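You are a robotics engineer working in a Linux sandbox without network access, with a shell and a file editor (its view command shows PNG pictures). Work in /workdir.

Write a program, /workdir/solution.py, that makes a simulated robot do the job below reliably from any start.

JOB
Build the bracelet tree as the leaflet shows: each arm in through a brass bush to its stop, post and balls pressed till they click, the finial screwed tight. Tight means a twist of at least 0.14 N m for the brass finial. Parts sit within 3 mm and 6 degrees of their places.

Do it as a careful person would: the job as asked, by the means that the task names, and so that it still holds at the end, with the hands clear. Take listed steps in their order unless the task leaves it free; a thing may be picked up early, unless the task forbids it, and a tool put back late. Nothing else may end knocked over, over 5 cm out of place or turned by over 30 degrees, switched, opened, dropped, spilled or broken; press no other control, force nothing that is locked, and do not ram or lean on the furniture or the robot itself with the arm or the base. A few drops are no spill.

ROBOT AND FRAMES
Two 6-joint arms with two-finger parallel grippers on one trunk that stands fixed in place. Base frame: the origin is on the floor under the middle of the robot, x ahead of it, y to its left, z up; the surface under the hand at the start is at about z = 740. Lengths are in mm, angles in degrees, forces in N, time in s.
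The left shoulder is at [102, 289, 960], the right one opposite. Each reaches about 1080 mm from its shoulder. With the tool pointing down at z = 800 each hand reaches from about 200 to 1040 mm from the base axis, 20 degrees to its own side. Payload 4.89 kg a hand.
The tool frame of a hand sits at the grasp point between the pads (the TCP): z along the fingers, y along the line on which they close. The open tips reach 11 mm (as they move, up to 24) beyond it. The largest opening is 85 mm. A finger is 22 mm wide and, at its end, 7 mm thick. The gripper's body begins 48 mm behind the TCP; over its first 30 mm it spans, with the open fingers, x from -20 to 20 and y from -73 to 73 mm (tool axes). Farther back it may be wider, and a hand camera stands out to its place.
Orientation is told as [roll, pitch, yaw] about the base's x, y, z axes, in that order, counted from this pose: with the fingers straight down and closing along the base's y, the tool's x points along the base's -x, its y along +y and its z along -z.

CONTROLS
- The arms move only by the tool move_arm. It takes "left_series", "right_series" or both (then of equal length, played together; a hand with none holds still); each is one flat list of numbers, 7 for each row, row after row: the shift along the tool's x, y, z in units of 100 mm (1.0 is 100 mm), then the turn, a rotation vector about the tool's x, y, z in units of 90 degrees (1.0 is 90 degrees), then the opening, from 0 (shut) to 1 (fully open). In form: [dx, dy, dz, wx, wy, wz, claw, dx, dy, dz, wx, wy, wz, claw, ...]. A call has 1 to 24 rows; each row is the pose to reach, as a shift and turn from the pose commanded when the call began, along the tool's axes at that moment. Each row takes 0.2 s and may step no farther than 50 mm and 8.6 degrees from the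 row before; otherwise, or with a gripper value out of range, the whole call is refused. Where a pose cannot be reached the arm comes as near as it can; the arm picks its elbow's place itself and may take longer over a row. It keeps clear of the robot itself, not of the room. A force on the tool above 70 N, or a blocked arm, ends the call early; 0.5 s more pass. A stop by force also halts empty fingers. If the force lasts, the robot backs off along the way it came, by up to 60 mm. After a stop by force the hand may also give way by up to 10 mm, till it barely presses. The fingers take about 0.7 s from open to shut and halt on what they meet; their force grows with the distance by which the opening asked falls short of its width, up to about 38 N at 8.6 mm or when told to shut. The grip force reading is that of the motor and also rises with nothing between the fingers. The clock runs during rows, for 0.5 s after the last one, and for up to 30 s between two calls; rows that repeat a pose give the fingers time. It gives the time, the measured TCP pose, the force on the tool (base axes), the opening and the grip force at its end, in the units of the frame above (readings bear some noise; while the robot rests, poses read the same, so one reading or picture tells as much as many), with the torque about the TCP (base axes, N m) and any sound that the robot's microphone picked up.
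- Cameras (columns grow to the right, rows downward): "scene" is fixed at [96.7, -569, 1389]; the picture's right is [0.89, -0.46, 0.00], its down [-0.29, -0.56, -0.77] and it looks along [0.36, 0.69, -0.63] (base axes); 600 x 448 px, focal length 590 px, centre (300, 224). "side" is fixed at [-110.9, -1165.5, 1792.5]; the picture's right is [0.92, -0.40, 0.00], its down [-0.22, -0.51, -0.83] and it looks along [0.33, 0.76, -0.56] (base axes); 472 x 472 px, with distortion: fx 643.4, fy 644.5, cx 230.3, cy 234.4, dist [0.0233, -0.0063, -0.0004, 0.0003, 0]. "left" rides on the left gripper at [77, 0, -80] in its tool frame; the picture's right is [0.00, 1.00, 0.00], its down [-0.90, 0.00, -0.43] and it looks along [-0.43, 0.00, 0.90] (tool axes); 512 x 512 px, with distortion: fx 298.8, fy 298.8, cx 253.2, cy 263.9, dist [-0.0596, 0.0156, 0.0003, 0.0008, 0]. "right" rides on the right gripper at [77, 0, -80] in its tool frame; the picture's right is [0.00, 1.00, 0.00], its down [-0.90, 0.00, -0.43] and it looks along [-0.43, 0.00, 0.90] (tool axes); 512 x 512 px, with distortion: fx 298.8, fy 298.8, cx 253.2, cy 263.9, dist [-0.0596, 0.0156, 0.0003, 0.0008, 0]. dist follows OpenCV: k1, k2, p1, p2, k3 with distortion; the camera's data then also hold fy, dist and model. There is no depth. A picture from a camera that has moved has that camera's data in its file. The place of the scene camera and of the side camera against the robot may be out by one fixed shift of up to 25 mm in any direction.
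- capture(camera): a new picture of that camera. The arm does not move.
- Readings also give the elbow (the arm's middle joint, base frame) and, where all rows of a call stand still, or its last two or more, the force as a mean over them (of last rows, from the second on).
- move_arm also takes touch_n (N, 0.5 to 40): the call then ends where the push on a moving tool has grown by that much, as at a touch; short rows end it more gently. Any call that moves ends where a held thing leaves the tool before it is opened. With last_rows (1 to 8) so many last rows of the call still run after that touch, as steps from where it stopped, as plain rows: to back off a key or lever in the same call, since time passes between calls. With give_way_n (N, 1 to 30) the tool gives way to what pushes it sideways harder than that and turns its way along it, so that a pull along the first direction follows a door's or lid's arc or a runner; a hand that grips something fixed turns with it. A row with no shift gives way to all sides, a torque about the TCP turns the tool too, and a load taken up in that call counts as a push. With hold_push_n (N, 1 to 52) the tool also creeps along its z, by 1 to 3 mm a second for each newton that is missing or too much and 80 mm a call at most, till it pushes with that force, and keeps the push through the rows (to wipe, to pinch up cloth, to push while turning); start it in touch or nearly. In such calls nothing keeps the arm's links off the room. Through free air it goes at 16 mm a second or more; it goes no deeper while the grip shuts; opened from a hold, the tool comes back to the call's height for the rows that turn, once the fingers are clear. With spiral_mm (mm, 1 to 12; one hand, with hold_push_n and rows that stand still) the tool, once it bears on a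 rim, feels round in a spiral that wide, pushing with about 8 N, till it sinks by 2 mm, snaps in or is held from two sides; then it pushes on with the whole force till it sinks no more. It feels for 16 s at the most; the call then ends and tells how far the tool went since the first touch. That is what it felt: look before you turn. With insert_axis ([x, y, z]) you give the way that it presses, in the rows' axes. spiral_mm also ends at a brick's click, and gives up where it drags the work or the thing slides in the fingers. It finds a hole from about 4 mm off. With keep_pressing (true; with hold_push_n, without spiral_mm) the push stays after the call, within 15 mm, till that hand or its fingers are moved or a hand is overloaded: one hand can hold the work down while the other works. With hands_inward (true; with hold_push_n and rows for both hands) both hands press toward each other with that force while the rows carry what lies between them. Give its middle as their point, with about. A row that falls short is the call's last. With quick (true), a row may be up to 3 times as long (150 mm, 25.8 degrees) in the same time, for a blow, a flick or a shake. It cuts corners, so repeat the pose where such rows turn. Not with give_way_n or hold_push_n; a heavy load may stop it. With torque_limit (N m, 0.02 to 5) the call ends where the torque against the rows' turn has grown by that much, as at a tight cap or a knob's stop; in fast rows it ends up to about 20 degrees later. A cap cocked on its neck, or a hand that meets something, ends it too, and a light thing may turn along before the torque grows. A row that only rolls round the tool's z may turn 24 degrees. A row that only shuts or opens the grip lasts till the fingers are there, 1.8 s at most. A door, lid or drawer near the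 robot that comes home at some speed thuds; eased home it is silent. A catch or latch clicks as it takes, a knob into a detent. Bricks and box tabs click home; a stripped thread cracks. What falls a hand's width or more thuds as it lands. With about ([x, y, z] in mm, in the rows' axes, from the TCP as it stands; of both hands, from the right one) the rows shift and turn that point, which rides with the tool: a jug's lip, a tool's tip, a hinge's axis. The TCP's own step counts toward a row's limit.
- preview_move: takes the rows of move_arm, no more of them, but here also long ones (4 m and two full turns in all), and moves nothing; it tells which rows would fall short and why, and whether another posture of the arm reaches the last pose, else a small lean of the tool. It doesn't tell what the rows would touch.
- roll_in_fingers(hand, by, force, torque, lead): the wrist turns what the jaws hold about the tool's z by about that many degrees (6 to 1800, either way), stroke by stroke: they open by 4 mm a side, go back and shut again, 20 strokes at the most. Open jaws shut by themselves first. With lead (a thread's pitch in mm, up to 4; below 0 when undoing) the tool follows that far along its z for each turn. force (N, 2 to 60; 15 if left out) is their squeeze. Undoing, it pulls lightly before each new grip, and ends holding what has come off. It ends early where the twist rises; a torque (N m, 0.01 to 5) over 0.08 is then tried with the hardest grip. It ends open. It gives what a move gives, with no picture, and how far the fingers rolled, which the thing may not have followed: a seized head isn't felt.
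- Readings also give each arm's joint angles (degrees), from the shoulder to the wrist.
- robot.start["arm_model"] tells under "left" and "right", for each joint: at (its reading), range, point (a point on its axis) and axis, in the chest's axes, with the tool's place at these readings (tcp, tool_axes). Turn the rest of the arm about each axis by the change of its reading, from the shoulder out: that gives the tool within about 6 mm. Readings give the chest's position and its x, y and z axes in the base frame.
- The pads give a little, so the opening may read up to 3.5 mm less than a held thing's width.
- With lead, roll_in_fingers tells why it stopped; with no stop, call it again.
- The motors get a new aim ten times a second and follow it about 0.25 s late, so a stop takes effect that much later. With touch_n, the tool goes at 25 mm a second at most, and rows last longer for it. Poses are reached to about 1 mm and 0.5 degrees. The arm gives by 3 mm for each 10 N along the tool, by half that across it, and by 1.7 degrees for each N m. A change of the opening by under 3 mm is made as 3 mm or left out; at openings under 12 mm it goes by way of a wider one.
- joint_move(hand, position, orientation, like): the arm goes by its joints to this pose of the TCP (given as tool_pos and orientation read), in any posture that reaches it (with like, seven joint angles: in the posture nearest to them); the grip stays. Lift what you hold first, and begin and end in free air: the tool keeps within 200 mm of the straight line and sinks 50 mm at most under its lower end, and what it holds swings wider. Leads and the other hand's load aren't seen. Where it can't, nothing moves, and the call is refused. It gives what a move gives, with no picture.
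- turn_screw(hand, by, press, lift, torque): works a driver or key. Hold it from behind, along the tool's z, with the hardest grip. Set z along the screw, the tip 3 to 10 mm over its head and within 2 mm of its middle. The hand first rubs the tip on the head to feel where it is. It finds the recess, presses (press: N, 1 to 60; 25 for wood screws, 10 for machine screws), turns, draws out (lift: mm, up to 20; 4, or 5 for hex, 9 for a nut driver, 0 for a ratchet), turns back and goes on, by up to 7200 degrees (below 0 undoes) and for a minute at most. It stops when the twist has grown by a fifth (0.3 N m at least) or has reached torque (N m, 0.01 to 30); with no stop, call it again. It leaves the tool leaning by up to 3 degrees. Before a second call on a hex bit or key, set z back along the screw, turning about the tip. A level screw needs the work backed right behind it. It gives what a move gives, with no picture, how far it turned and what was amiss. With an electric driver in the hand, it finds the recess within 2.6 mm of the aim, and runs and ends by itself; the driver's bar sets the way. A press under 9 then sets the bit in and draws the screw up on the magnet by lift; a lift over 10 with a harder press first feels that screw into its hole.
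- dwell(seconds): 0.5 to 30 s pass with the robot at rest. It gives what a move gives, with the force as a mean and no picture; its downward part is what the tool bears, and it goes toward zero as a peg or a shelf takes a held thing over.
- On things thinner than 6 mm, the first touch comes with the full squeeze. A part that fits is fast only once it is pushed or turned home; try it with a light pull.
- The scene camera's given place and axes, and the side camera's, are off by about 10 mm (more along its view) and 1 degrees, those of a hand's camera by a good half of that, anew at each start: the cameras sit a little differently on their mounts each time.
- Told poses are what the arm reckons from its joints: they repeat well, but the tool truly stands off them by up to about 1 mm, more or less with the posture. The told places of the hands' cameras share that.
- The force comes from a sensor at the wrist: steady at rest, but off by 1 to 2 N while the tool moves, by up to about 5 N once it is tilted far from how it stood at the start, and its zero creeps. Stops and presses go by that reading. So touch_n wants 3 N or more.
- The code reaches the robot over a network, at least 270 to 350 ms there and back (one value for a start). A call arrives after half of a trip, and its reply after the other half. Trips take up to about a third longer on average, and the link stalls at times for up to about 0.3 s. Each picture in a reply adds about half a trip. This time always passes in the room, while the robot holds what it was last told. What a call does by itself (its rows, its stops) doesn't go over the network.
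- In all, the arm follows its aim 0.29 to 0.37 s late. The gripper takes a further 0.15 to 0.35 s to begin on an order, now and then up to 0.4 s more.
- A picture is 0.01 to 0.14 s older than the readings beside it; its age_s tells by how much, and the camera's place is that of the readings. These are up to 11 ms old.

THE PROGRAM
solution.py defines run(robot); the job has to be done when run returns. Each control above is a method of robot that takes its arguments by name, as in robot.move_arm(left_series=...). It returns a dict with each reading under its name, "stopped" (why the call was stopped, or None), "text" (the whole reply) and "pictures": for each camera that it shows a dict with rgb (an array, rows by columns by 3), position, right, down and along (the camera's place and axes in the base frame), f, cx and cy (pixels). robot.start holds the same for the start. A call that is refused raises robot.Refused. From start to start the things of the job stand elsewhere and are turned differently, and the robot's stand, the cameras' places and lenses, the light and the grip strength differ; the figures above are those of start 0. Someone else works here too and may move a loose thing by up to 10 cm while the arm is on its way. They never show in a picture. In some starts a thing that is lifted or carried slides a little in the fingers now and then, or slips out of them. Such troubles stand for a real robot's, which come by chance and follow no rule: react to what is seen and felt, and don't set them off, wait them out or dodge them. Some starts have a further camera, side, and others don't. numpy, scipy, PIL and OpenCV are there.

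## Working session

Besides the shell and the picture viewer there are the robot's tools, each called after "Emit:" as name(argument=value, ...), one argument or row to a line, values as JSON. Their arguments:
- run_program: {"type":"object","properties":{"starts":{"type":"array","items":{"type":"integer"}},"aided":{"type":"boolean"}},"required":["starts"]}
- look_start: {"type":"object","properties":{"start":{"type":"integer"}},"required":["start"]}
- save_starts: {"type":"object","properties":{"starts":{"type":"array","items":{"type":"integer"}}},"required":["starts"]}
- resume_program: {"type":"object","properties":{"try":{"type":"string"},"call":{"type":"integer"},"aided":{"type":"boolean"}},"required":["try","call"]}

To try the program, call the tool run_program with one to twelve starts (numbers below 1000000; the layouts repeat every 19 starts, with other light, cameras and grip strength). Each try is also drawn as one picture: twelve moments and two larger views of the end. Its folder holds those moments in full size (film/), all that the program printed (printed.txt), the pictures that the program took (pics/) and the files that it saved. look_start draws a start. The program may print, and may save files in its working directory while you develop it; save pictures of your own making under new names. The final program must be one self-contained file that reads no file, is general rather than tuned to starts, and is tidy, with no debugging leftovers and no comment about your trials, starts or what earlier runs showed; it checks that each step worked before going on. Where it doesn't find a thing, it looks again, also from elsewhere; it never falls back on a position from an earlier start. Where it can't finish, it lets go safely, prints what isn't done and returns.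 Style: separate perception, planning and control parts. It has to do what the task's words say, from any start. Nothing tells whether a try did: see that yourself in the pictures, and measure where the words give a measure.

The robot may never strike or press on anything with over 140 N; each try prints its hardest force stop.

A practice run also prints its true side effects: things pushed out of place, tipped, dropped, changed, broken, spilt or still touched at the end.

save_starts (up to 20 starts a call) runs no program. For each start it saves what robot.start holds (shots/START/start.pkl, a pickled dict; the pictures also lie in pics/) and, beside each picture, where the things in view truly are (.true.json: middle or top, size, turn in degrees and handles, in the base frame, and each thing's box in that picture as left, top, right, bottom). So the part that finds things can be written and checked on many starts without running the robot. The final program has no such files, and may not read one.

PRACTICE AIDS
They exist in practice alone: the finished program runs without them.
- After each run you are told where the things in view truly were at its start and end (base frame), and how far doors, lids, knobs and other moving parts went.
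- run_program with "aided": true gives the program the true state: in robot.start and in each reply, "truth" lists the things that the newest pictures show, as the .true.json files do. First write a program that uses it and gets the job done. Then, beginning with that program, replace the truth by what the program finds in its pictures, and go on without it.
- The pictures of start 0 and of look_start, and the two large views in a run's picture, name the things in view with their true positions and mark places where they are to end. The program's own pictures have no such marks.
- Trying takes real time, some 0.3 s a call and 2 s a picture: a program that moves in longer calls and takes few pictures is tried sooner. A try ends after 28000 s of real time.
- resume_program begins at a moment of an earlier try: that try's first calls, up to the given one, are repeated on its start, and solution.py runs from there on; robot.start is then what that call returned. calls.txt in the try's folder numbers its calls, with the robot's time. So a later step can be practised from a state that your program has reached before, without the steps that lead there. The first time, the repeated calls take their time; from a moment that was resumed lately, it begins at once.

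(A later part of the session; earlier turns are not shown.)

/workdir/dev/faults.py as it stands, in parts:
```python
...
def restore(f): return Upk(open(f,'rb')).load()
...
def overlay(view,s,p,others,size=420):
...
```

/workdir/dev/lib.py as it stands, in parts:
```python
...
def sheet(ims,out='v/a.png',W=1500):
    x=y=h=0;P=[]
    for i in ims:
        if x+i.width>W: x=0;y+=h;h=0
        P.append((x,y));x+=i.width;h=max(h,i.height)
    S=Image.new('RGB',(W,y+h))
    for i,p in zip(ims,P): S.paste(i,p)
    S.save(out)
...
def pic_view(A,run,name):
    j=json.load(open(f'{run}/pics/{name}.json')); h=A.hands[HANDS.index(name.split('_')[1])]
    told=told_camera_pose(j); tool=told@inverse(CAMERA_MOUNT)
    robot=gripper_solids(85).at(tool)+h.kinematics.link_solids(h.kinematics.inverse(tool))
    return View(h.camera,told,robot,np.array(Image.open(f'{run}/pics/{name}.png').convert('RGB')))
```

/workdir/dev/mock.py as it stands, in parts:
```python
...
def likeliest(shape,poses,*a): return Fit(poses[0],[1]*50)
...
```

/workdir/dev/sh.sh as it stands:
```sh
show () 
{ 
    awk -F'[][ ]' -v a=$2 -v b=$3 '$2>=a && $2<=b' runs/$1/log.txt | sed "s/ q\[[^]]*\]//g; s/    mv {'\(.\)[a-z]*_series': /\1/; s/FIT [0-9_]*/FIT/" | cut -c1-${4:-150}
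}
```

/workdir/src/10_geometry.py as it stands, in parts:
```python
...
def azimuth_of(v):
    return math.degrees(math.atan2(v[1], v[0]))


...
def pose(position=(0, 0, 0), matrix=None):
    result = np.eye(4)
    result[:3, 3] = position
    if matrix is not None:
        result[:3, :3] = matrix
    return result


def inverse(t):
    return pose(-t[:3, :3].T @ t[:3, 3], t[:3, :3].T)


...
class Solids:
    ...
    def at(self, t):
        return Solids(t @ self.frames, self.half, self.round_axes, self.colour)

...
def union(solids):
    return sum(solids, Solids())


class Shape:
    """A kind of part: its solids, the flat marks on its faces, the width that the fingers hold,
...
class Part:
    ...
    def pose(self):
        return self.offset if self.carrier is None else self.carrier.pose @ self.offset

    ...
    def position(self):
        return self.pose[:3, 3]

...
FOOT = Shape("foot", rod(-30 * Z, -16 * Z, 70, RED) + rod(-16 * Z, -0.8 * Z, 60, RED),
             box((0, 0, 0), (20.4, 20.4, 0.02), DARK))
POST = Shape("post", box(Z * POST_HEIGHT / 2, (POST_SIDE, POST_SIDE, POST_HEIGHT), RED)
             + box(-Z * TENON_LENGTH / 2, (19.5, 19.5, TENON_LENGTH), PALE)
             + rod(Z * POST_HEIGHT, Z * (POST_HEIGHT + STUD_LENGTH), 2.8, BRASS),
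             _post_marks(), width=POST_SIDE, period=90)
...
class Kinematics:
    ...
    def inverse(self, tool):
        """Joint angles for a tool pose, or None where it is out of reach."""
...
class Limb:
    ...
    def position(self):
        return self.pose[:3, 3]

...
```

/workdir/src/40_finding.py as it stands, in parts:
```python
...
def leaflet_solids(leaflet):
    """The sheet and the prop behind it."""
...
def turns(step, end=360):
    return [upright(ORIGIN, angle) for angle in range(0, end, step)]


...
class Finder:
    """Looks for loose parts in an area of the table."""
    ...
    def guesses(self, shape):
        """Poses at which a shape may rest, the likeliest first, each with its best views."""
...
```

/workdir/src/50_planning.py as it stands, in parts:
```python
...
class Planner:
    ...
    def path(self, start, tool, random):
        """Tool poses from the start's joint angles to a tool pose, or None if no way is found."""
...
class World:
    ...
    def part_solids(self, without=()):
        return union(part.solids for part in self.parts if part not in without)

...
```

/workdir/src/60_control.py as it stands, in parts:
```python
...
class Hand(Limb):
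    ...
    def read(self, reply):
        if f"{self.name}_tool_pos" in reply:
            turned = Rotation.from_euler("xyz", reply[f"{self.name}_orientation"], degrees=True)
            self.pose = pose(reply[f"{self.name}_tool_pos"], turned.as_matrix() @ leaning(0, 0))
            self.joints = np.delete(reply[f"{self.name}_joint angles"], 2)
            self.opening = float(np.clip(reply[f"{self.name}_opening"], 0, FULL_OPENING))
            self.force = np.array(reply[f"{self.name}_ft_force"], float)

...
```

```bash
cd /workdir; . dev/sh.sh; show 029_start28 100 112; grep "STEP\|setback" runs/029_start28/log.txt | cut -c1-70 | head -24 | tr '\n' ';'; echo; show 029_start28 690 1796 | grep "FIT.* ball\|setback\|STEP" | cut -c1-130; ls runs/029_start27/pics | grep png | tail -32 | head -8 | tr '\n' ' '; grep -v "laid arm" /tmp/mk/move.txt | cut -c1-170 | uniq | grep -v " OK .*{}$"
```

```text
[101 182s] r2} [414.4 -93.2 841.8] F[1.5 1.2 0.4] o58.5   
[102 182s] FIT post s1.00 n213 moved [0.05 0.06 0.64] turn [-0.15  0.06  0.  ] err [ 0.22  0.29 -0.04] yaw -92.0 tilt 90
[103 185s] r3} [414.1 -93.  812.6] F[1.3 0.6 1.2] o58.1   
[104 188s] r10, 'touch_n': 7} [413.8 -93.2 767.6] F[1.9 0.7 1.1] o58.1   
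[105 189s] r2} [413.9 -93.2 767.6] F[1.9 0.7 1.2] o58.1   
[106 191s] r2} [414.  -92.5 767.8] F[1.6 0.2 0.5] o58.5   
[107 192s] r2} [414.9 -92.4 767.5] F[1.7 0.7 1. ] o58.5   
[108 193s] r2} [413.9 -92.1 767.5] F[1.6 0.6 1.3] o58.5   
[109 195s] r3} [414.1 -92.1 768.5] F[1.5 0.4 0.4] o0.0   
[110 197s] r3} [414.1 -92.1 768.5] F[1.6 0.4 0.6] o0.0   
[110 197s] setback: the right hand shut on 0 mm instead of 30
[111 199s] r6} [414.5 -92.9 842.5] F[ 2.  -0.3  0.2] o0.0   
[112 202s] r3} [414.5 -92.9 842.6] F[1.5 0.7 0. ] o85.0   
[0 0s] STEP 0 room surveyed;[50 64s] STEP 1 parts found;[96 150s] STEP 2 post pressed into the foot;[110 197s] setback: the right hand shut on 0 mm instead of 30;[205 368s] STEP 3 collar on the post;[263 479s] STEP 4 arm 1 in its bush;[345 658s] STEP 5 arm 2 in its bush;[406 777s] STEP 6 arm 3 in its bush;[464 886s] STEP 7 arm 4 in its bush;[560 1077s] STEP 8 arm 5 in its bush;[658 1262s] STEP 9 ball on arm 4;[692 1322s] setback: the ball slipped out of the right hand;[812 1520s] STEP 10 ball on arm 5;[956 1756s] STEP 11 ball on arm 1;[1043 1919s] STEP 12 ball on arm 2;[1117 2038s] STEP 13 ball on arm 3;[1124 2056s] setback: the fingers met something above the ball;[1165 2123s] setback: the fingers met something above the ball;[1387 2515s] setback: the ball slipped out of the left hand;[1499 2726s] setback: the ball slipped out of the left hand;[1787 3235s] STEP 14 arms checked at their stops;[1796 3252s] setback: the hands can't reach the tree from any side;[1800 3260s] setback: the hands can't reach the tree from any side;[1804 3267s] setback: the hands can't reach the tree from any side;
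[692 1322s] setback: the ball slipped out of the right hand
[725 1376s] FIT ball s0.89 n222 moved [0.14 0.3  0.76] turn [ 0. -0.  0.] err [-0.18 -1.38  2.2 ] yaw -166.0 tilt 120
[764 1443s] FIT ball s1.00 n37 moved [0.18 0.27 0.19] turn [0. 0. 0.] err [ 0.55  0.11 -0.45] yaw -97.0 tilt 0
[782 1472s] FIT ball s0.96 n23 moved [-0.2  -1.52 -0.05] turn [ 0. -0.  0.] err [ 0.92 -0.16  0.62] yaw -3.0 tilt 90
[812 1520s] STEP 10 ball on arm 5
[842 1569s] FIT ball s1.00 n37 moved [ 0.34 -0.04 -0.01] turn [0. 0. 0.] err [-0.14 -0.29 -0.59] yaw -97.0 tilt 0
[858 1595s] FIT ball s1.00 n23 moved [-0.13 -1.36  0.26] turn [ 0. -0.  0.] err [-0.32 -0.36  0.01] yaw -4.0 tilt 90
[908 1675s] FIT ball s1.00 n37 moved [ 1.35 -1.72 -0.35] turn [ 0. -0.  0.] err [ 0.56 -2.13  0.65] yaw -4.0 tilt 90
[956 1756s] STEP 11 ball on arm 1
[1002 1849s] FIT ball s0.95 n37 moved [0.4  0.23 0.09] turn [0. 0. 0.] err [ 0.36 -0.44 -0.27] yaw -97.0 tilt 0
[1013 1871s] FIT ball s0.96 n24 moved [ 0.12 -0.95 -0.54] turn [ 0. -0.  0.] err [-0.13 -0.65  0.02] yaw -4.0 tilt 90
[1043 1919s] STEP 12 ball on arm 2
[1072 1966s] FIT ball s1.00 n37 moved [ 0.38 -0.03 -0.  ] turn [ 0. -0.  0.] err [ 0.85  0.19 -0.47] yaw -97.0 tilt 0
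[1090 1995s] FIT ball s1.00 n24 moved [ 0.35 -1.06 -0.2 ] turn [ 0. -0.  0.] err [ 0.1  -0.54  0.2 ] yaw -5.0 tilt 90
[1117 2038s] STEP 13 ball on arm 3
[1122 2051s] FIT ball s0.95 n37 moved [ 0.1  -0.04 -1.14] turn [ 0. -0. -0.] err [ 0.51 -0.78 -0.43] yaw -166.0 tilt 120
[1124 2056s] setback: the fingers met something above the ball
[1155 2101s] FIT ball s0.91 n222 moved [0.03 0.63 0.4 ] turn [ 0.  0. -0.] err [-0.26 -1.37  2.32] yaw -166.0 tilt 120
[1163 2118s] FIT ball s0.97 n37 moved [-0.18  0.08  0.11] turn [-0. -0.  0.] err [ 0.15 -0.64  0.93] yaw -166.0 tilt 120
[1165 2123s] setback: the fingers met something above the ball
[1198 2173s] FIT ball s0.90 n222 moved [ 0.16  0.35 -0.07] turn [ 0.  0. -0.] err [-0.11 -1.4   2.22] yaw -166.0 tilt 120
[1202 2180s] FIT ball s0.97 n37 moved [ 0.08  0.46 -0.43] turn [-0.  0.  0.] err [ 0.48 -0.24  0.29] yaw -166.0 tilt 120
[1248 2255s] FIT ball s0.88 n222 moved [0.4  0.14 0.06] turn [ 0.  0. -0.] err [-0.88 -0.7   2.11] yaw 92.0 tilt 120
[1254 2266s] FIT ball s0.97 n37 moved [ 0.39 -0.21 -0.32] turn [ 0.  0. -0.] err [ 0.37 -0.82  0.29] yaw 92.0 tilt 120
[1302 2348s] FIT ball s0.86 n222 moved [-0.05  0.12  0.18] turn [ 0.  0. -0.] err [1.01 0.2  2.42] yaw -50.0 tilt 120
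[1306 2358s] FIT ball s1.00 n37 moved [ 0.55  0.4  -0.59] turn [-0. -0. -0.] err [ 0.98 -0.04  0.33] yaw -50.0 tilt 120
[1358 2458s] FIT ball s0.94 n185 moved [ 0.7   0.21 -1.92] turn [0. 0. 0.] err [-0.37 -0.51  2.11] yaw -31.0 tilt 120
[1370 2482s] FIT ball s0.89 n37 moved [-1.36  0.24 -1.15] turn [-0. -0. -0.] err [-0.89 -0.09 -0.54] yaw -31.0 tilt 120
[1387 2515s] setback: the ball slipped out of the left hand
[1415 2561s] FIT ball s0.86 n222 moved [-0.37  0.16  0.7 ] turn [0. 0. 0.] err [-0.28 -0.71 -0.74] yaw 139.0 tilt 0
[1487 2704s] FIT ball s0.97 n37 moved [ 0.26 -0.16 -0.15] turn [-0. -0. -0.] err [-0.02 -0.87 -0.88] yaw 139.0 tilt 0
[1499 2726s] setback: the ball slipped out of the left hand
[1534 2781s] FIT ball s0.92 n222 moved [-0.22 -0.21 -0.79] turn [0. 0. 0.] err [0.54 0.31 1.96] yaw 161.0 tilt 152
[1540 2792s] FIT ball s0.97 n37 moved [ 0.07 -0.41 -0.31] turn [-0.  0.  0.] err [ 0.33 -0.48 -0.23] yaw 161.0 tilt 152
[1588 2882s] FIT ball s0.87 n222 moved [-0.3   0.2  -0.24] turn [0. 0. 0.] err [-0.48  0.19  1.86] yaw -88.0 tilt 152
[1594 2893s] FIT ball s0.92 n37 moved [-0.09 -0.7  -0.81] turn [0. 0. 0.] err [-0.38 -0.93 -0.83] yaw -88.0 tilt 152
[1642 2976s] FIT ball s0.82 n222 moved [-0.44  0.44  0.92] turn [ 0.  0. -0.] err [-0.01 -0.87  1.35] yaw 34.0 tilt 120
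[1650 2992s] FIT ball s0.86 n37 moved [-0.64 -0.44  0.24] turn [-0. -0. -0.] err [-0.91 -0.49  0.09] yaw 34.0 tilt 120
[1699 3086s] FIT ball s0.82 n222 moved [-0.09 -0.1  -0.86] turn [ 0.  0. -0.] err [ 0.12  0.13 -0.67] yaw 147.0 tilt 0
[1739 3156s] FIT ball s1.00 n37 moved [ 0.1  -0.17 -0.28] turn [ 0. -0. -0.] err [ 0.22 -0.04 -0.96] yaw 147.0 tilt 0
[1754 3182s] FIT ball s0.91 n23 moved [ 0.14  1.16 -0.32] turn [-0. -0.  0.] err [-0.7  -0.32 -1.11] yaw 3.0 tilt 90
[1787 3235s] STEP 14 arms checked at their stops
[1796 3252s] setback: the hands can't reach the tree from any side
554_left.png 566_left.png 571_right.png 576_right.png 617_left.png 629_right.png 632_right.png 638_right.png    [15] laid finial by right [555. -60. 740.] tilt 0
7/1 OK t1628 pics77 cpu47 turns[-126, -90, 90] carry[140  17   4   5] takers ['l', 'r'] {'links-parts': (2, 3, 'take/pick')}
   [3] laid collar by left [ 375. -375.  740.] tilt 0
   [15] laid finial by right [ 600. -195.  740.] tilt 0
   [15] laid finial by right [ 645. -150.  740.] tilt 0
   [15] laid finial by right [ 600. -105.  740.] tilt 0
   [2] laid post by right [ 476.7 -240.   755. ] tilt 0
   [15] laid finial by right [ 600. -105.  740.] tilt 0
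   [15] laid finial by left [420. 165. 740.] tilt 0
12/2 OK t1489 pics73 cpu40 turns[-116, -90, 90] carry[121  15   4   5] takers ['l', 'r'] {'room': (0, 15, 'take/pick')}
   [15] laid finial by right [ 600. -150.  740.] tilt 0
17/2 FAIL@11 t1314 pics54 cpu35 turns[-78, -78, -90, 6, 24] carry[28 13  7  3] takers ['l', 'r'] {}
   [11] setback: the right hand has no place to look from fit_ball/set_ball
```

```bash
cd /workdir; ls runs/029_start27/*.pkl | tail -3; ls runs/029_start27/pics | grep png | sort -n | tail -31 | head -7 | tr '\n' ' '; cat > /tmp/t.py <<'EOF'
exec(open('/workdir/dev/lib.py').read())
R='runs/029_start27'; A,k,n=restore(glob.glob(R+'/fail*')[0]); W=A.world; post=A.post
names=sorted([os.path.basename(f)[:-4] for f in glob.glob(R+'/pics/*.png')],key=lambda s:int(s.split('_')[0]))[-3:]
V=[pic_view(A,R,n) for n in names]; tree=A.tree
shape = Shape("tree", union(part.solids for part in tree).at(inverse(post.pose)), POST.marks)
F=Finder(V, post.position[:2] - 220, post.position[:2] + 220, leaflet_solids(A.sight.leaflet))
print(post.position,azimuth_of(post.pose[:3,0]))
for guess,_ in itertools.islice(F.guesses(FOOT),3):
    f=likeliest(shape,[guess@t for t in turns(15)],[6,6,1,.3,.3,8],W.part_solids(tree),V); print(guess[:3,3],f.support,f.count,f.pose[:3,3],azimuth_of(f.pose[:3,0]))
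f=likeliest(shape,[post.pose@t for t in turns(15)],[6,6,1,.3,.3,8],W.part_solids(tree),V); print(f.support,f.count,f.pose[:3,3],azimuth_of(f.pose[:3,0]))
sheet([overlay(v,shape,f.pose,W.part_solids(tree),400) for v in V],W=1200)
EOF
python3 /tmp/t.py
```

```text
runs/029_start27/fit_0947_039_post_arm_arm.pkl
runs/029_start27/fit_0955_040_finial.pkl
runs/029_start27/fit_0976_041_post_finial.pkl
1019_right.png 1028_right.png 1031_left.png 1037_left.png 1064_right.png 1067_right.png 1070_right.png [454.77 -11.   770.  ] 89.9054657799513
0.8778939507094847 2678 [453.99 -12.23 770.  ] 86.70093670207658
```

```bash
cd /workdir; awk -F'[][ ]' '$2>=1120 && $2<=1660' runs/029_start28/log.txt | grep -B1 -A4 "'touch_n': [47]}" | grep "touch_n\|setback" | sed "s/    mv {'\(.\)[a-z]*_series': /\1/; s/stopped in.*/STOP/" | cut -c1-150
```

```text
[1124 2056s] r10, 'touch_n': 7} [ 444.1 -158.1  769.9] F[-0.1 -0.6  2.6] o41.7 q[ 27.  45.  88.  81. 107. -12.] STOP
[1124 2056s] setback: the fingers met something above the ball
[1165 2123s] r10, 'touch_n': 7} [ 442.7 -158.9  770.9] F[ 0.3 -0.2  0.7] o42.1 q[ 26.  39.  96.  93. 106. 164.] STOP
[1165 2123s] setback: the fingers met something above the ball
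[1204 2185s] r10, 'touch_n': 7} [ 434.9 -173.4  767.6] F[0.8 0.5 0.7] o42.5 q[  2.  22. 142. 167.  65. -81.]   
[1215 2206s] r10, 'touch_n': 4} [ 593.2 -149.4  769.6] F[-1.8 -0.7  0.7] o22.6 q[ 17.  35. 122. 181.  97.  15.]   
[1256 2271s] r10, 'touch_n': 7} [ 597.6 -161.8  766.9] F[ 0.3  0.2 -0.7] o42.5 q[ 12.  34. 104. 134.  90.   6.]   
[1267 2294s] r10, 'touch_n': 4} [ 598.5 -151.3  768.6] F[-0.2  0.6 -0.4] o23.8 q[ 12.  33. 110. 147.  87. 147.]   
[1308 2363s] r10, 'touch_n': 7} [ 594.  -157.6  765.3] F[-1.3  0.4  2.2] o42.5 q[  0.  43. 130. 207.  59. -38.]   
[1321 2387s] r10, 'touch_n': 4} [554.9 -31.2 764.4] F[-0.1  1.4  2.5] o23.0 q[  6.  45. 118. 172.  35. 101.]   
[1372 2487s] l10, 'touch_n': 7} [515.8 -18.5 766.5] F[-1.1 -1.6 -2.9] o41.3 q[  22.   51.   74.   85.   66. -154.]   
[1489 2709s] l10, 'touch_n': 7} [641.4 329.3 765.7] F[-0.6 -0.6 -3. ] o42.5 q[-13.  47.  82.  89.  68.  24.]   
[1542 2797s] l10, 'touch_n': 7} [527.2 268.7 767. ] F[-0.5 -1.2 -1.8] o41.7 q[  2.  25. 122. 142.  90.  -4.]   
[1553 2821s] l10, 'touch_n': 4} [555.2 221.2 766.6] F[ 0.5  0.1 -2. ] o23.8 q[-13.  33. 125. 144.  44.  71.]   
[1596 2898s] l10, 'touch_n': 7} [562.5 204.1 767.2] F[-0.6 -1.1 -2. ] o42.1 q[  9.  33. 104. 122.  89.   2.]   
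[1607 2921s] l10, 'touch_n': 4} [560.6 203.9 767.7] F[-1.2 -1.5 -2.5] o22.6 q[ 15.  38.  96. 110. 103. 153.]   
[1652 2997s] l10, 'touch_n': 7} [551.2 219.6 766.1] F[ 0.9 -0.4 -0.8] o42.1 q[-13.  34. 134. 174.  45. -83.]   
```

```bash
cd /workdir && ls && wc -l src/*.py && cat src/10_geometry.py src/20_camera.py
```

```text
__pycache__
build.sh
dev
lay
mont.py
pics
pm.py
runs
shots
solution.py
src
src_024
src_027
start0
truth.py
v
   432 src/10_geometry.py
   180 src/20_camera.py
   209 src/30_measure.py
   241 src/40_finding.py
   654 src/50_planning.py
   264 src/60_control.py
   280 src/65_sight.py
   562 src/70_job.py
  2822 total
"""Builds the bracelet tree with two arms.

The parts of this file: geometry (frames, solids, shapes of the parts and of the robot),
perception (cameras, calibration, finding and measuring), planning (clearance, paths, choice of
views), control (moves and grips), and the steps of the job. Units: mm, degrees, N.
"""
import contextlib
import copy
import functools
import itertools
import math
import re

import cv2
import numpy as np
from scipy import ndimage
from scipy.optimize import least_squares
from scipy.spatial.transform import Rotation

# ----------------------------------------------------------------------------------------------
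# Geometry
# ----------------------------------------------------------------------------------------------

X, Y, Z = np.eye(3)
ORIGIN = np.zeros(3)
HANDS = ("left", "right")
TABLE = 740.0


class Setback(Exception):
    """A search, a move or a check has failed; the step may be tried again."""


class Blocked(Setback):
    """No free way leads to a pose."""


class Slip(Setback):
    """A part has slipped out of the fingers."""


def norm(v):
    return np.linalg.norm(v, axis=-1)


def unit(v):
    v = np.asarray(v, float)
    return v / np.maximum(norm(v), 1e-9)[..., None]


def wrap(angle, period=360.0):
    return (angle + period / 2) % period - period / 2


def heading(azimuth):
    return np.array([math.cos(math.radians(azimuth)), math.sin(math.radians(azimuth)), 0.0])


def azimuth_of(v):
    return math.degrees(math.atan2(v[1], v[0]))


def angle_between(a, b):
    return math.degrees(math.acos(np.clip(unit(a) @ unit(b), -1, 1)))


def rotation(vector):
    return Rotation.from_rotvec(vector, degrees=True).as_matrix()


def rotation_vector(matrix):
    return Rotation.from_matrix(matrix).as_rotvec(degrees=True)


def axes(z, x):
    """The rotation with the given z axis whose x axis is nearest to the given one."""
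    z = unit(z)
    x = unit(x - z * (z @ x))
    return np.column_stack([x, np.cross(z, x), z])


def pose(position=(0, 0, 0), matrix=None):
    result = np.eye(4)
    result[:3, 3] = position
    if matrix is not None:
        result[:3, :3] = matrix
    return result


def inverse(t):
    return pose(-t[:3, :3].T @ t[:3, 3], t[:3, :3].T)


def place(t, points):
    return np.asarray(points, float) @ t[:3, :3].T + t[:3, 3]


def shifted(t, shift):
    return pose(t[:3, 3] + shift, t[:3, :3])


def upright(position, yaw):
    return pose(position, rotation(Z * yaw))


def separation(a, b):
    """Distance and angle between two poses."""
    return norm(a[:3, 3] - b[:3, 3]), norm(rotation_vector(a[:3, :3].T @ b[:3, :3]))


def blend(a, b, share):
    turn = rotation(share * rotation_vector(a[:3, :3].T @ b[:3, :3]))
    return pose(a[:3, 3] + share * (b[:3, 3] - a[:3, 3]), a[:3, :3] @ turn)


def line(a, b, step, turn=7.5):
    """Poses on the straight way from a (left out) to b."""
    distance, angle = separation(a, b)
    count = max(1, math.ceil(max(distance / step, angle / turn)))
    return [blend(a, b, (i + 1) / count) for i in range(count)]


def level_grid(low, high, step, height):
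    xs, ys = (np.arange(a, b, step) for a, b in zip(low, high))
    return np.stack(np.meshgrid(xs, ys, [height], indexing="ij"), -1)[:, :, 0]


def leaning(azimuth, lean):
    """Tool axes for fingers that point down, leaning toward the azimuth, camera behind."""
    return rotation(Z * azimuth) @ rotation(-Y * lean) @ np.diag([-1.0, 1.0, -1.0])


RED, BRASS, PALE, WHITE, DARK, GREEN, OTHER = range(7)
BOX, CYLINDER, SPHERE = (0, 0, 0), (1, 1, 0), (1, 1, 1)


class Solids:
    """Boxes, cylinders and spheres, held in arrays for distance and ray queries."""

    def __init__(self, frames=(), half=(), round_axes=(), colour=()):
        self.frames = np.asarray(frames, float).reshape(-1, 4, 4)
        self.half = np.asarray(half, float).reshape(-1, 3)
        self.round_axes = np.asarray(round_axes, float).reshape(-1, 3)
        self.colour = np.asarray(colour, int)

    def _arrays(self):
        return self.frames, self.half, self.round_axes, self.colour

    def __len__(self):
        return len(self.half)

    def __getitem__(self, index):
        return Solids(*(a[index] for a in self._arrays()))

    def __add__(self, other):
        return Solids(*(np.concatenate(pair) for pair in zip(self._arrays(), other._arrays())))

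    def at(self, t):
        return Solids(t @ self.frames, self.half, self.round_axes, self.colour)

    def grown(self, margin):
        return Solids(self.frames, self.half + margin, self.round_axes, self.colour)

    @property
    def bottom(self):
        """The height of the lowest point."""
        down = np.abs(self.frames[:, 2, :3]) * self.half
        depth = (down * (1 - self.round_axes)).sum(1) + norm(down * self.round_axes)
        return (self.frames[:, 2, 3] - depth).min()

    def _local(self, points):
        matrices = self.frames[:, :3, :3]
        return points @ matrices - self.frames[:, None, :3, 3] @ matrices

    def distance(self, points):
        """Signed distance of each point from each solid: solids by points."""
        local = self._local(points)
        mask = self.round_axes[:, None]
        radial = norm(local * mask) - self.half[:, :1]
        gaps = np.where(mask > 0, -1e6, np.abs(local) - self.half[:, None])
        gaps[..., 0] = np.where(mask[..., 0] > 0, radial, gaps[..., 0])
        return norm(np.maximum(gaps, 0)) + np.minimum(gaps.max(-1), 0)

    def first_hit(self, origin, rays, grow=0.0):
        """Range and colour of what each ray meets first (inf and OTHER for nothing)."""
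        if not len(self):
            return np.full(len(rays), np.inf), np.full(len(rays), OTHER)
        start = self._local(origin[None])
        way = rays @ self.frames[:, :3, :3]
        way = np.where(np.abs(way) < 1e-9, 1e-9, way)
        half, mask = self.half[:, None] + grow, self.round_axes[:, None]
        near = ((-np.sign(way) * half - start) / way).max(-1)
        far = ((np.sign(way) * half - start) / way).min(-1)
        a = (way * way * mask).sum(-1) + 1e-12
        b = (way * start * mask).sum(-1)
        square = b * b - a * ((start * start * mask).sum(-1) - half[..., 0] ** 2)
        root = np.sqrt(np.maximum(square, 0))
        near, far = np.maximum(near, (-b - root) / a), np.minimum(far, (-b + root) / a)
        ranges = np.where((square >= 0) & (near < far) & (near > 0), near, np.inf)
        nearest = ranges.min(0)
        return nearest, np.where(np.isfinite(nearest), self.colour[ranges.argmin(0)], OTHER)

    def spheres(self):
        """Rows of centre and radius that fill the solids."""
        rows = []
        for frame, half, mask in zip(self.frames, self.half, self.round_axes):
            radius = half[0] if mask[0] else half.min()
            span = np.maximum(half - radius, 0) * (1 - mask)
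            ticks = [np.linspace(-s, s, 1 + math.ceil(2 * s / max(radius, 11))) for s in span]
            rows += [[*place(frame, p), radius] for p in itertools.product(*ticks)]
        return np.array(rows).reshape(-1, 4)


def box(centre, size, colour=OTHER, matrix=None):
    return Solids(pose(centre, matrix), np.array(size) / 2, BOX, [colour])


def rod(a, b, radius, colour=OTHER):
    a, b = np.asarray(a, float), np.asarray(b, float)
    matrix = axes(b - a, np.eye(3)[np.abs(b - a).argmin()])
    return Solids(pose((a + b) / 2, matrix), [radius, radius, norm(b - a) / 2], CYLINDER, [colour])


def globe(centre, radius, colour=OTHER):
    return Solids(pose(centre), [radius] * 3, SPHERE, [colour])


def union(solids):
    return sum(solids, Solids())


class Shape:
    """A kind of part: its solids, the flat marks on its faces, the width that the fingers hold,
    and the turn about its z after which it fits its seat again (None for a round one)."""

    def __init__(self, name, solids, marks=Solids(), width=0.0, period=None):
        self.name, self.solids, self.marks = name, solids, marks
        self.width, self.period = width, period
        self.middle = np.average(solids.frames[:, :3, 3], 0, solids.half.prod(1))


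class Part:
    """A thing of some shape. It lies loose, or rides on a carrier: a hand or another part.

    astray: it has to be looked for."""

    def __init__(self, shape, at):
        self.shape, self.carrier, self.offset, self.astray = shape, None, at, False

    @property
    def pose(self):
        return self.offset if self.carrier is None else self.carrier.pose @ self.offset

    @pose.setter
    def pose(self, at):
        self.offset = at if self.carrier is None else inverse(self.carrier.pose) @ at

    @property
    def position(self):
        return self.pose[:3, 3]

    @property
    def middle(self):
        return place(self.pose, self.shape.middle)

    @property
    def solids(self):
        return self.shape.solids.at(self.pose)

    def attach(self, carrier):
        self.carrier, self.pose = carrier, self.pose

    def fall(self):
        self.attach(None)
        self.pose, self.astray = shifted(self.pose, Z * (TABLE - self.position[2])), True


# The post's frame: origin at the shoulder above the tenon, z up, x out of the face with three
# bushes, y out of the face with two. An arm's frame: z toward its pin, origin on the post's axis
# when it is at its stop. A ball's frame: origin at its centre, z out of its hole.
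FOOT_HEIGHT = 30.0
POST_SIDE, POST_HEIGHT, TENON_LENGTH, STUD_LENGTH = 30.0, 254.5, 18.5, 9.0
HOLES = [(X, 70.0), (X, 150.0), (X, 230.0), (Y, 110.0), (Y, 190.0)]
KNOB, KNOB_RADIUS, SHOULDER, PIN_TIP = -82.7, 11.5, 72.0, 82.0
ARM_PLAY = SHOULDER - POST_SIDE / 2
BALL_RADIUS, BALL_FLAT = 12.0, 9.0
THREAD_LEAD = 1.0


def _post_marks():
    marks = Solids()
    for normal, height in HOLES:
        face = normal * POST_SIDE / 2
        marks += rod(Z * height + face * 0.99, Z * height + face * 1.01, 12.5, BRASS)
        for side in (face, -face):
            marks += rod(Z * height + side * 0.99, Z * height + side * 1.01, 7.2, DARK)
    return marks


FOOT = Shape("foot", rod(-30 * Z, -16 * Z, 70, RED) + rod(-16 * Z, -0.8 * Z, 60, RED),
             box((0, 0, 0), (20.4, 20.4, 0.02), DARK))
POST = Shape("post", box(Z * POST_HEIGHT / 2, (POST_SIDE, POST_SIDE, POST_HEIGHT), RED)
             + box(-Z * TENON_LENGTH / 2, (19.5, 19.5, TENON_LENGTH), PALE)
             + rod(Z * POST_HEIGHT, Z * (POST_HEIGHT + STUD_LENGTH), 2.8, BRASS),
             _post_marks(), width=POST_SIDE, period=90)
COLLAR = Shape("collar", union(box((19.3, 0, 8), (7, 45.6, 16), BRASS).at(upright((0, 0, 0), a))
                               for a in (0, 90, 180, 270)), width=46, period=90)
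ARM = Shape("arm", globe(KNOB * Z, KNOB_RADIUS, RED) + rod(KNOB * Z, (SHOULDER - 1) * Z, 6.85, RED)
            + rod((SHOULDER - 1) * Z, (PIN_TIP - 0.7) * Z, 3.9, RED)
            + rod(-20.2 * Z, -15 * Z, 9.45, BRASS), width=14)
BALL = Shape("ball", globe((0, 0, 0), BALL_RADIUS, WHITE), width=24)
FINIAL = Shape("finial", rod(0 * Z, 12 * Z, 14.2, BRASS)
               + union(globe(z * Z, 0.455 * (35.5 - z), BRASS) for z in (12, 17, 21.5, 25.5, 29, 32)),
               width=28)
ARM_ENDS = Shape("arm", ARM.solids[[0, 3]] + BALL.solids.at(pose(Z * PIN_TIP)))
LONG = (POST, ARM)


def tip_reach(opening):
    """How far the finger tips stand beyond the TCP."""
    return 24 - 0.93 * (57 - math.sqrt(57 ** 2 - (opening / 2 - 5.1) ** 2))


def _link(a, b, width, thickness):
    a, b = np.asarray(a, float), np.asarray(b, float)
    return box((a + b) / 2, (width, thickness, norm(b - a) + thickness), matrix=axes(b - a, X))


@functools.cache
def gripper_solids(opening):
    """Fingers, palm, camera and last wrist link, in the tool frame."""
    tip, gap = tip_reach(opening), opening / 2
    solids = (box((0, 0, -76), (30, 80, 56)) + rod(-103 * Z, -295 * Z, 39)
              + box((-44, 0, -103), (22, 40, 38)) + rod((35, 0, -125), (75, 0, -108), 6)
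              + box((84, 0, -101), (27, 42, 25), matrix=rotation(-25.5 * Y)))
    for side in (-1, 1):
        mirror = np.array([1, side, 1])
        bend = mirror * (0, 56 + 0.1 * opening, -65 - 0.28 * opening)
        solids += box(mirror * (0, gap + 6.5, tip - 19), (22, 13, 38))
        solids += _link(mirror * (0, gap + 7, tip - 46), mirror * (0, 13, -80), 39, 13)
        solids += _link(mirror * (0, gap + 24, tip - 51), bend, 28, 15)
        solids += _link(bend, mirror * (0, 33, -88), 28, 15)
    return solids


class Kinematics:
    """One six-joint arm, elbow up and wrist unflipped. Joint angles are in degrees."""

    UPPER, FORE, OFFSET, WRIST, TOOL = 425.0, 392.0, 134.0, 100.0, 242.0
    LOW = np.array([-100, -60, 18, 15, 22, -168])
    HIGH = np.array([100, 90, 157.5, 215, 143, 168])

    def __init__(self, base):
        self.base = np.asarray(base, float)
        self.side = math.copysign(1, base[1])

    def inverse(self, tool):
        """Joint angles for a tool pose, or None where it is out of reach."""
        z, back = tool[:3, 2], -tool[:3, 0]
        wrist = tool[:3, 3] - self.TOOL * z - self.base
        radius = math.hypot(wrist[0], wrist[1])
        if radius <= self.OFFSET:
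            return None
        azimuth = azimuth_of(wrist) + self.side * math.degrees(math.asin(self.OFFSET / radius))
        out, lateral = heading(azimuth), heading(azimuth + 90)
        link = unit(np.cross(z, lateral))
        joint = wrist - self.WRIST * link
        u, v = joint @ out, joint[2]
        cosine = (u * u + v * v - self.UPPER ** 2 - self.FORE ** 2) / (2 * self.UPPER * self.FORE)
        if abs(cosine) > 1:
            return None
        elbow = math.acos(cosine)
        shoulder = math.atan2(u, v) - math.atan2(self.FORE * math.sin(elbow),
                                                 self.UPPER + self.FORE * cosine)
        pitch = shoulder + elbow + math.atan2(link[2], link @ out)
        roll = -self.side * math.atan2(np.cross(link, back) @ z, link @ back)
        swing = math.acos(np.clip(-self.side * (z @ lateral), -1, 1))
        return np.array([-self.side * azimuth, *np.degrees([shoulder, elbow, pitch, swing, roll])])

    def allows(self, q):
        return q is not None and bool(np.all((q >= self.LOW) & (q <= self.HIGH)))

    def forward(self, q):
        """Tool poses and skeleton points for rows of joint angles.

        The points: shoulder, upper arm's start and end, forearm's start and end, and the middles
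        of the last two wrist joints."""
        q = np.radians(np.atleast_2d(q)).T[..., None]
        out = X * np.cos(q[0]) - self.side * Y * np.sin(q[0])
        lateral = np.cross(Z, out)
        inward = -self.side * self.OFFSET * lateral
        elbow = self.base + self.UPPER * (out * np.sin(q[1]) + Z * np.cos(q[1]))
        end = elbow + self.FORE * (out * np.sin(q[1] + q[2]) + Z * np.cos(q[1] + q[2]))
        link = out * np.cos(q[1] + q[2] - q[3]) - Z * np.sin(q[1] + q[2] - q[3])
        wrist = end + inward + self.WRIST * link
        z = np.sin(q[4]) * np.cross(lateral, link) - self.side * np.cos(q[4]) * lateral
        x = self.side * np.sin(q[5]) * np.cross(z, link) - np.cos(q[5]) * link
        tools = np.tile(np.eye(4), (len(z), 1, 1))
        tools[:, :3] = np.stack([x, np.cross(z, x), z, wrist + self.TOOL * z], -1)
        shoulder = np.broadcast_to(self.base, out.shape)
        return tools, np.stack([shoulder, shoulder + inward, elbow + inward, elbow, end,
                                end + inward, wrist], 1)

    def link_solids(self, q):
        """Base, shoulder, upper arm, elbow, forearm and two wrist links, in this order."""
        p = self.forward(q)[1][0]

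        def housing(a, b, radius):
            way = unit(b - a)
            return rod(a - radius * way, b + radius * way, radius)

        return (rod(p[0] - 165 * Z, p[0] + 70 * Z, 72) + housing(p[0], p[1], 63)
                + rod(p[1], p[2], 50) + housing(p[2], p[3], 62) + rod(p[3], p[4], 42)
                + housing(p[4], p[5], 45) + housing(p[5], p[6], 45))


class Limb:
    """What is known of one arm: joint angles, the tool's pose, the opening, the held part, and
    joint angles that it has turned out not to reach."""

    def __init__(self, name, base):
        self.name, self.kinematics, self.barred = name, Kinematics(base), []
        self.joints, self.pose, self.opening, self.load = np.zeros(6), np.eye(4), 0.0, None

    @property
    def position(self):
        return self.pose[:3, 3]

    @property
    def solids(self):
        gripper = gripper_solids(round(self.opening)).at(self.pose)
        return self.kinematics.link_solids(self.joints) + gripper

# ----------------------------------------------------------------------------------------------
# Perception: cameras and their calibration
# ----------------------------------------------------------------------------------------------

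CAMERA_MOUNT = pose((77, 0, -80), np.column_stack([Y, (-0.9023, 0, -0.4312), (-0.4312, 0, 0.9023)]))
TABLE_COLOUR = np.array([119, 134.5, 126])


class Camera:
    """A hand's camera: its lens, how it truly sits on its mount, and the gains that undo its
    colour cast."""

    def __init__(self, picture):
        self.focal = np.array([picture["f"], picture.get("fy", picture["f"])])
        self.centre = np.array([picture["cx"], picture["cy"]])
        self.distortion = np.array(picture.get("dist", np.zeros(5)), float)
        self.size = np.array(picture["rgb"].shape[1::-1])
        self.correction = np.eye(4)
        self.gains = np.ones(3, np.float32)

    def pixels(self, local):
        """Pixels of points in the camera's frame; far off the picture for those not in view."""
        x, y = np.moveaxis(local[..., :2] / np.maximum(local[..., 2:], 1e-3), -1, 0)
        k1, k2, p1, p2, k3 = self.distortion
        r2 = x * x + y * y
        gain = 1 + r2 * (k1 + r2 * (k2 + r2 * k3))
        bent = np.stack([x * gain + 2 * p1 * x * y + p2 * (r2 + 2 * x * x),
                         y * gain + 2 * p2 * x * y + p1 * (r2 + 2 * y * y)], -1)
        return np.where(r2[..., None] < 2.5, bent * self.focal + self.centre, -1e4)

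    def directions(self, pixels):
        matrix = np.diag([*self.focal, 1.0])
        matrix[:2, 2] = self.centre
        flat = cv2.undistortPoints(np.array(pixels, float).reshape(-1, 1, 2), matrix,
                                   self.distortion).reshape(-1, 2)
        return unit(np.column_stack([flat, np.ones(len(flat))]))


def sample(image, pixels):
    """An image's values at rows and columns of pixels; zero outside it."""
    grid = pixels.astype(np.float32)
    return cv2.remap(image, grid[..., 0], grid[..., 1], cv2.INTER_LINEAR)


def tints(colours):
    """Redness, yellowness and brightness of colours, as logarithms."""
    r, g, b = np.moveaxis(np.log(colours + 8), -1, 0)
    return r - g, g - b, (r + g + b) / 3


class View:
    """A camera at a pose, with what it saw there and the robot's solids that were in its way."""

    def __init__(self, camera, told, robot, rgb=None):
        self.camera, self.told, self.robot, self.rgb = camera, told, robot, rgb
        self.nudge = np.zeros(3)

    def image(self):
        gains = self.camera.gains
        return cv2.GaussianBlur(np.minimum(self.rgb * gains, 255 * gains.min()), (0, 0), 0.6)

    def glare(self):
        """For each pixel, from 0 to 1, how near it is to being burnt out."""
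        return np.clip((self.rgb[..., :2].max(2).astype(np.float32) - 230) / 18, 0, 1)

    @property
    def pose(self):
        return shifted(self.told @ self.camera.correction, self.nudge)

    def project(self, points):
        return self.camera.pixels(place(inverse(self.pose), points))

    def shows(self, pixels, border):
        return np.all((pixels > border) & (pixels < self.camera.size - 1 - border), -1)

    def has_in_sight(self, point, screens):
        way = point - self.pose[:3, 3]
        return (self.robot + screens).first_hit(self.pose[:3, 3], unit(way)[None])[0][0] > norm(way)

    def likeness(self, colour):
        """For each pixel, from 0 to 1, how well it fits a colour."""
        red, yellow, bright = tints(self.image)
        tests = {RED: [(red - 0.18) / 0.12, (red - yellow + 0.1) / 0.1],
                 BRASS: [(yellow - 0.34) / 0.14, (yellow - red - 0.15) / 0.12],
                 WHITE: [(red + 0.06) / 0.04, (0.12 - red) / 0.04, (0.22 - yellow) / 0.05,
                         (bright - 4.3) / 0.3],
                 GREEN: [(-0.04 - red) / 0.04, (red + 0.26) / 0.04, (yellow + 0.05) / 0.04,
                         (0.22 - yellow) / 0.04, (bright - 3.6) / 0.3]}[colour]
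        floor = self.glare if colour == BRASS else 0
        return np.clip(np.min(tests, 0), floor, 1).astype(np.float32)

    def open_pixels(self, screens):
        """For each pixel, whether it looks past the robot and past other solids."""
        ticks = [np.arange(4, size, 8) for size in self.camera.size]
        rays = self.camera.directions(np.stack(np.meshgrid(*ticks), -1)) @ self.pose[:3, :3].T
        ranges = (self.robot + screens).first_hit(self.pose[:3, 3], rays, 1.5)[0]
        clear = (ranges > (self.pose[2, 3] - TABLE) / np.maximum(-rays[:, 2], 1e-3) - 10)
        clear = ndimage.binary_erosion(clear.reshape(len(ticks[1]), -1), border_value=1)
        return cv2.resize(clear.astype(np.float32), tuple(self.camera.size))


def balance_colours(views):
    """Sets a camera's colour gains from the table top: the commonest colour before the robot."""
    grid = level_grid((280, -450), (760, 500), 10, TABLE)
    colours = []
    for view in views:
        pixels = view.project(grid)
        colours.append(sample(view.rgb, pixels)[sample(view.open_pixels(Solids()), pixels) > 0.99])
    colours = np.concatenate(colours).astype(np.float32)
    if len(colours) < 200:
        raise Setback("the table isn't seen")
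    hues, common = np.column_stack(tints(colours)[:2]), np.ones(len(colours), bool)
    for width in (0.15, 0.08, 0.05):
        gaps = norm(hues - np.median(hues[common], 0))
        common = gaps <= max(width, gaps.min())
    brightness = colours[common].sum(1, keepdims=True) + 1
    table = np.median(colours[common] / brightness, 0) * np.median(brightness)
    views[0].camera.gains[:] = TABLE_COLOUR / np.maximum(table, 1)


def told_camera_pose(picture):
    return pose(picture["position"], axes(picture["along"], np.asarray(picture["right"], float)))


class Matches:
    """Features that pairs of one camera's views have in common."""

    def __init__(self, views):
        sift = cv2.SIFT_create(contrastThreshold=0.015, enable_precise_upscale=True)
        greys = [np.minimum((v.rgb * v.camera.gains).mean(2), 255).astype(np.uint8) for v in views]
        found = [sift.detectAndCompute(grey, None) for grey in greys]
        pairs, pixels = [], []
        for i, j in itertools.combinations(range(len(views)), 2):
            (points_i, codes_i), (points_j, codes_j) = found[i], found[j]
            if min(len(points_i), len(points_j)) < 2:
                continue
            for best, second in cv2.BFMatcher().knnMatch(codes_i, codes_j, k=2):
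                a, b = points_i[best.queryIdx], points_j[best.trainIdx]
                if best.distance < 0.8 * second.distance and a.size < 12 < math.dist(a.pt, b.pt):
                    pairs.append((i, j))
                    pixels += [a.pt, b.pt]
        self.told = np.array([v.told for v in views])
        self.pairs = np.array(pairs, int).reshape(-1, 2)
        self.rays = views[0].camera.directions(pixels).reshape(-1, 2, 3) if pixels else None

    def meet(self, correction):
        """Where the two rays of each match meet, by how many pixels they miss, and the sine of
        the angle between them."""
        frames = (self.told @ correction)[self.pairs]
        rays = np.einsum("nkij,nkj->nki", frames[..., :3, :3], self.rays)
        baseline = frames[:, 1, :3, 3] - frames[:, 0, :3, 3]
        sides = np.cross(baseline[:, None], rays)
        miss = 300 * (sides[:, 0] * rays[:, 1]).sum(1) / np.sqrt((sides ** 2).sum((1, 2)) + 1e-9)
        across = np.cross(rays[:, 0], rays[:, 1])
        depth = (sides[:, 1] * across).sum(1) / ((across ** 2).sum(1) + 1e-9)
        return frames[:, 0, :3, 3] + depth[:, None] * rays[:, 0], miss, norm(across) * (depth > 60)


def calibrate(views):
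    """Finds how a camera sits on its mount. Returns the points that its views agree on."""
    matches = Matches(views)
    if matches.rays is None:
        return np.zeros((0, 3))
    _, miss, sine = matches.meet(np.eye(4))
    usable = (np.abs(miss) < 15) & (sine > 0.08)

    def residuals(x):
        return matches.meet(pose(x[:3], rotation(x[3:])))[1][usable]

    x = np.zeros(6)
    if usable.sum() > 100:
        for scale in (4, 1, 0.4):
            x = least_squares(residuals, x, loss="cauchy", f_scale=scale).x
    views[0].camera.correction = pose(x[:3], rotation(x[3:]))
    points, miss, sine = matches.meet(views[0].camera.correction)
    return points[usable & (np.abs(miss) < 0.6) & (sine > 0.15)]
```

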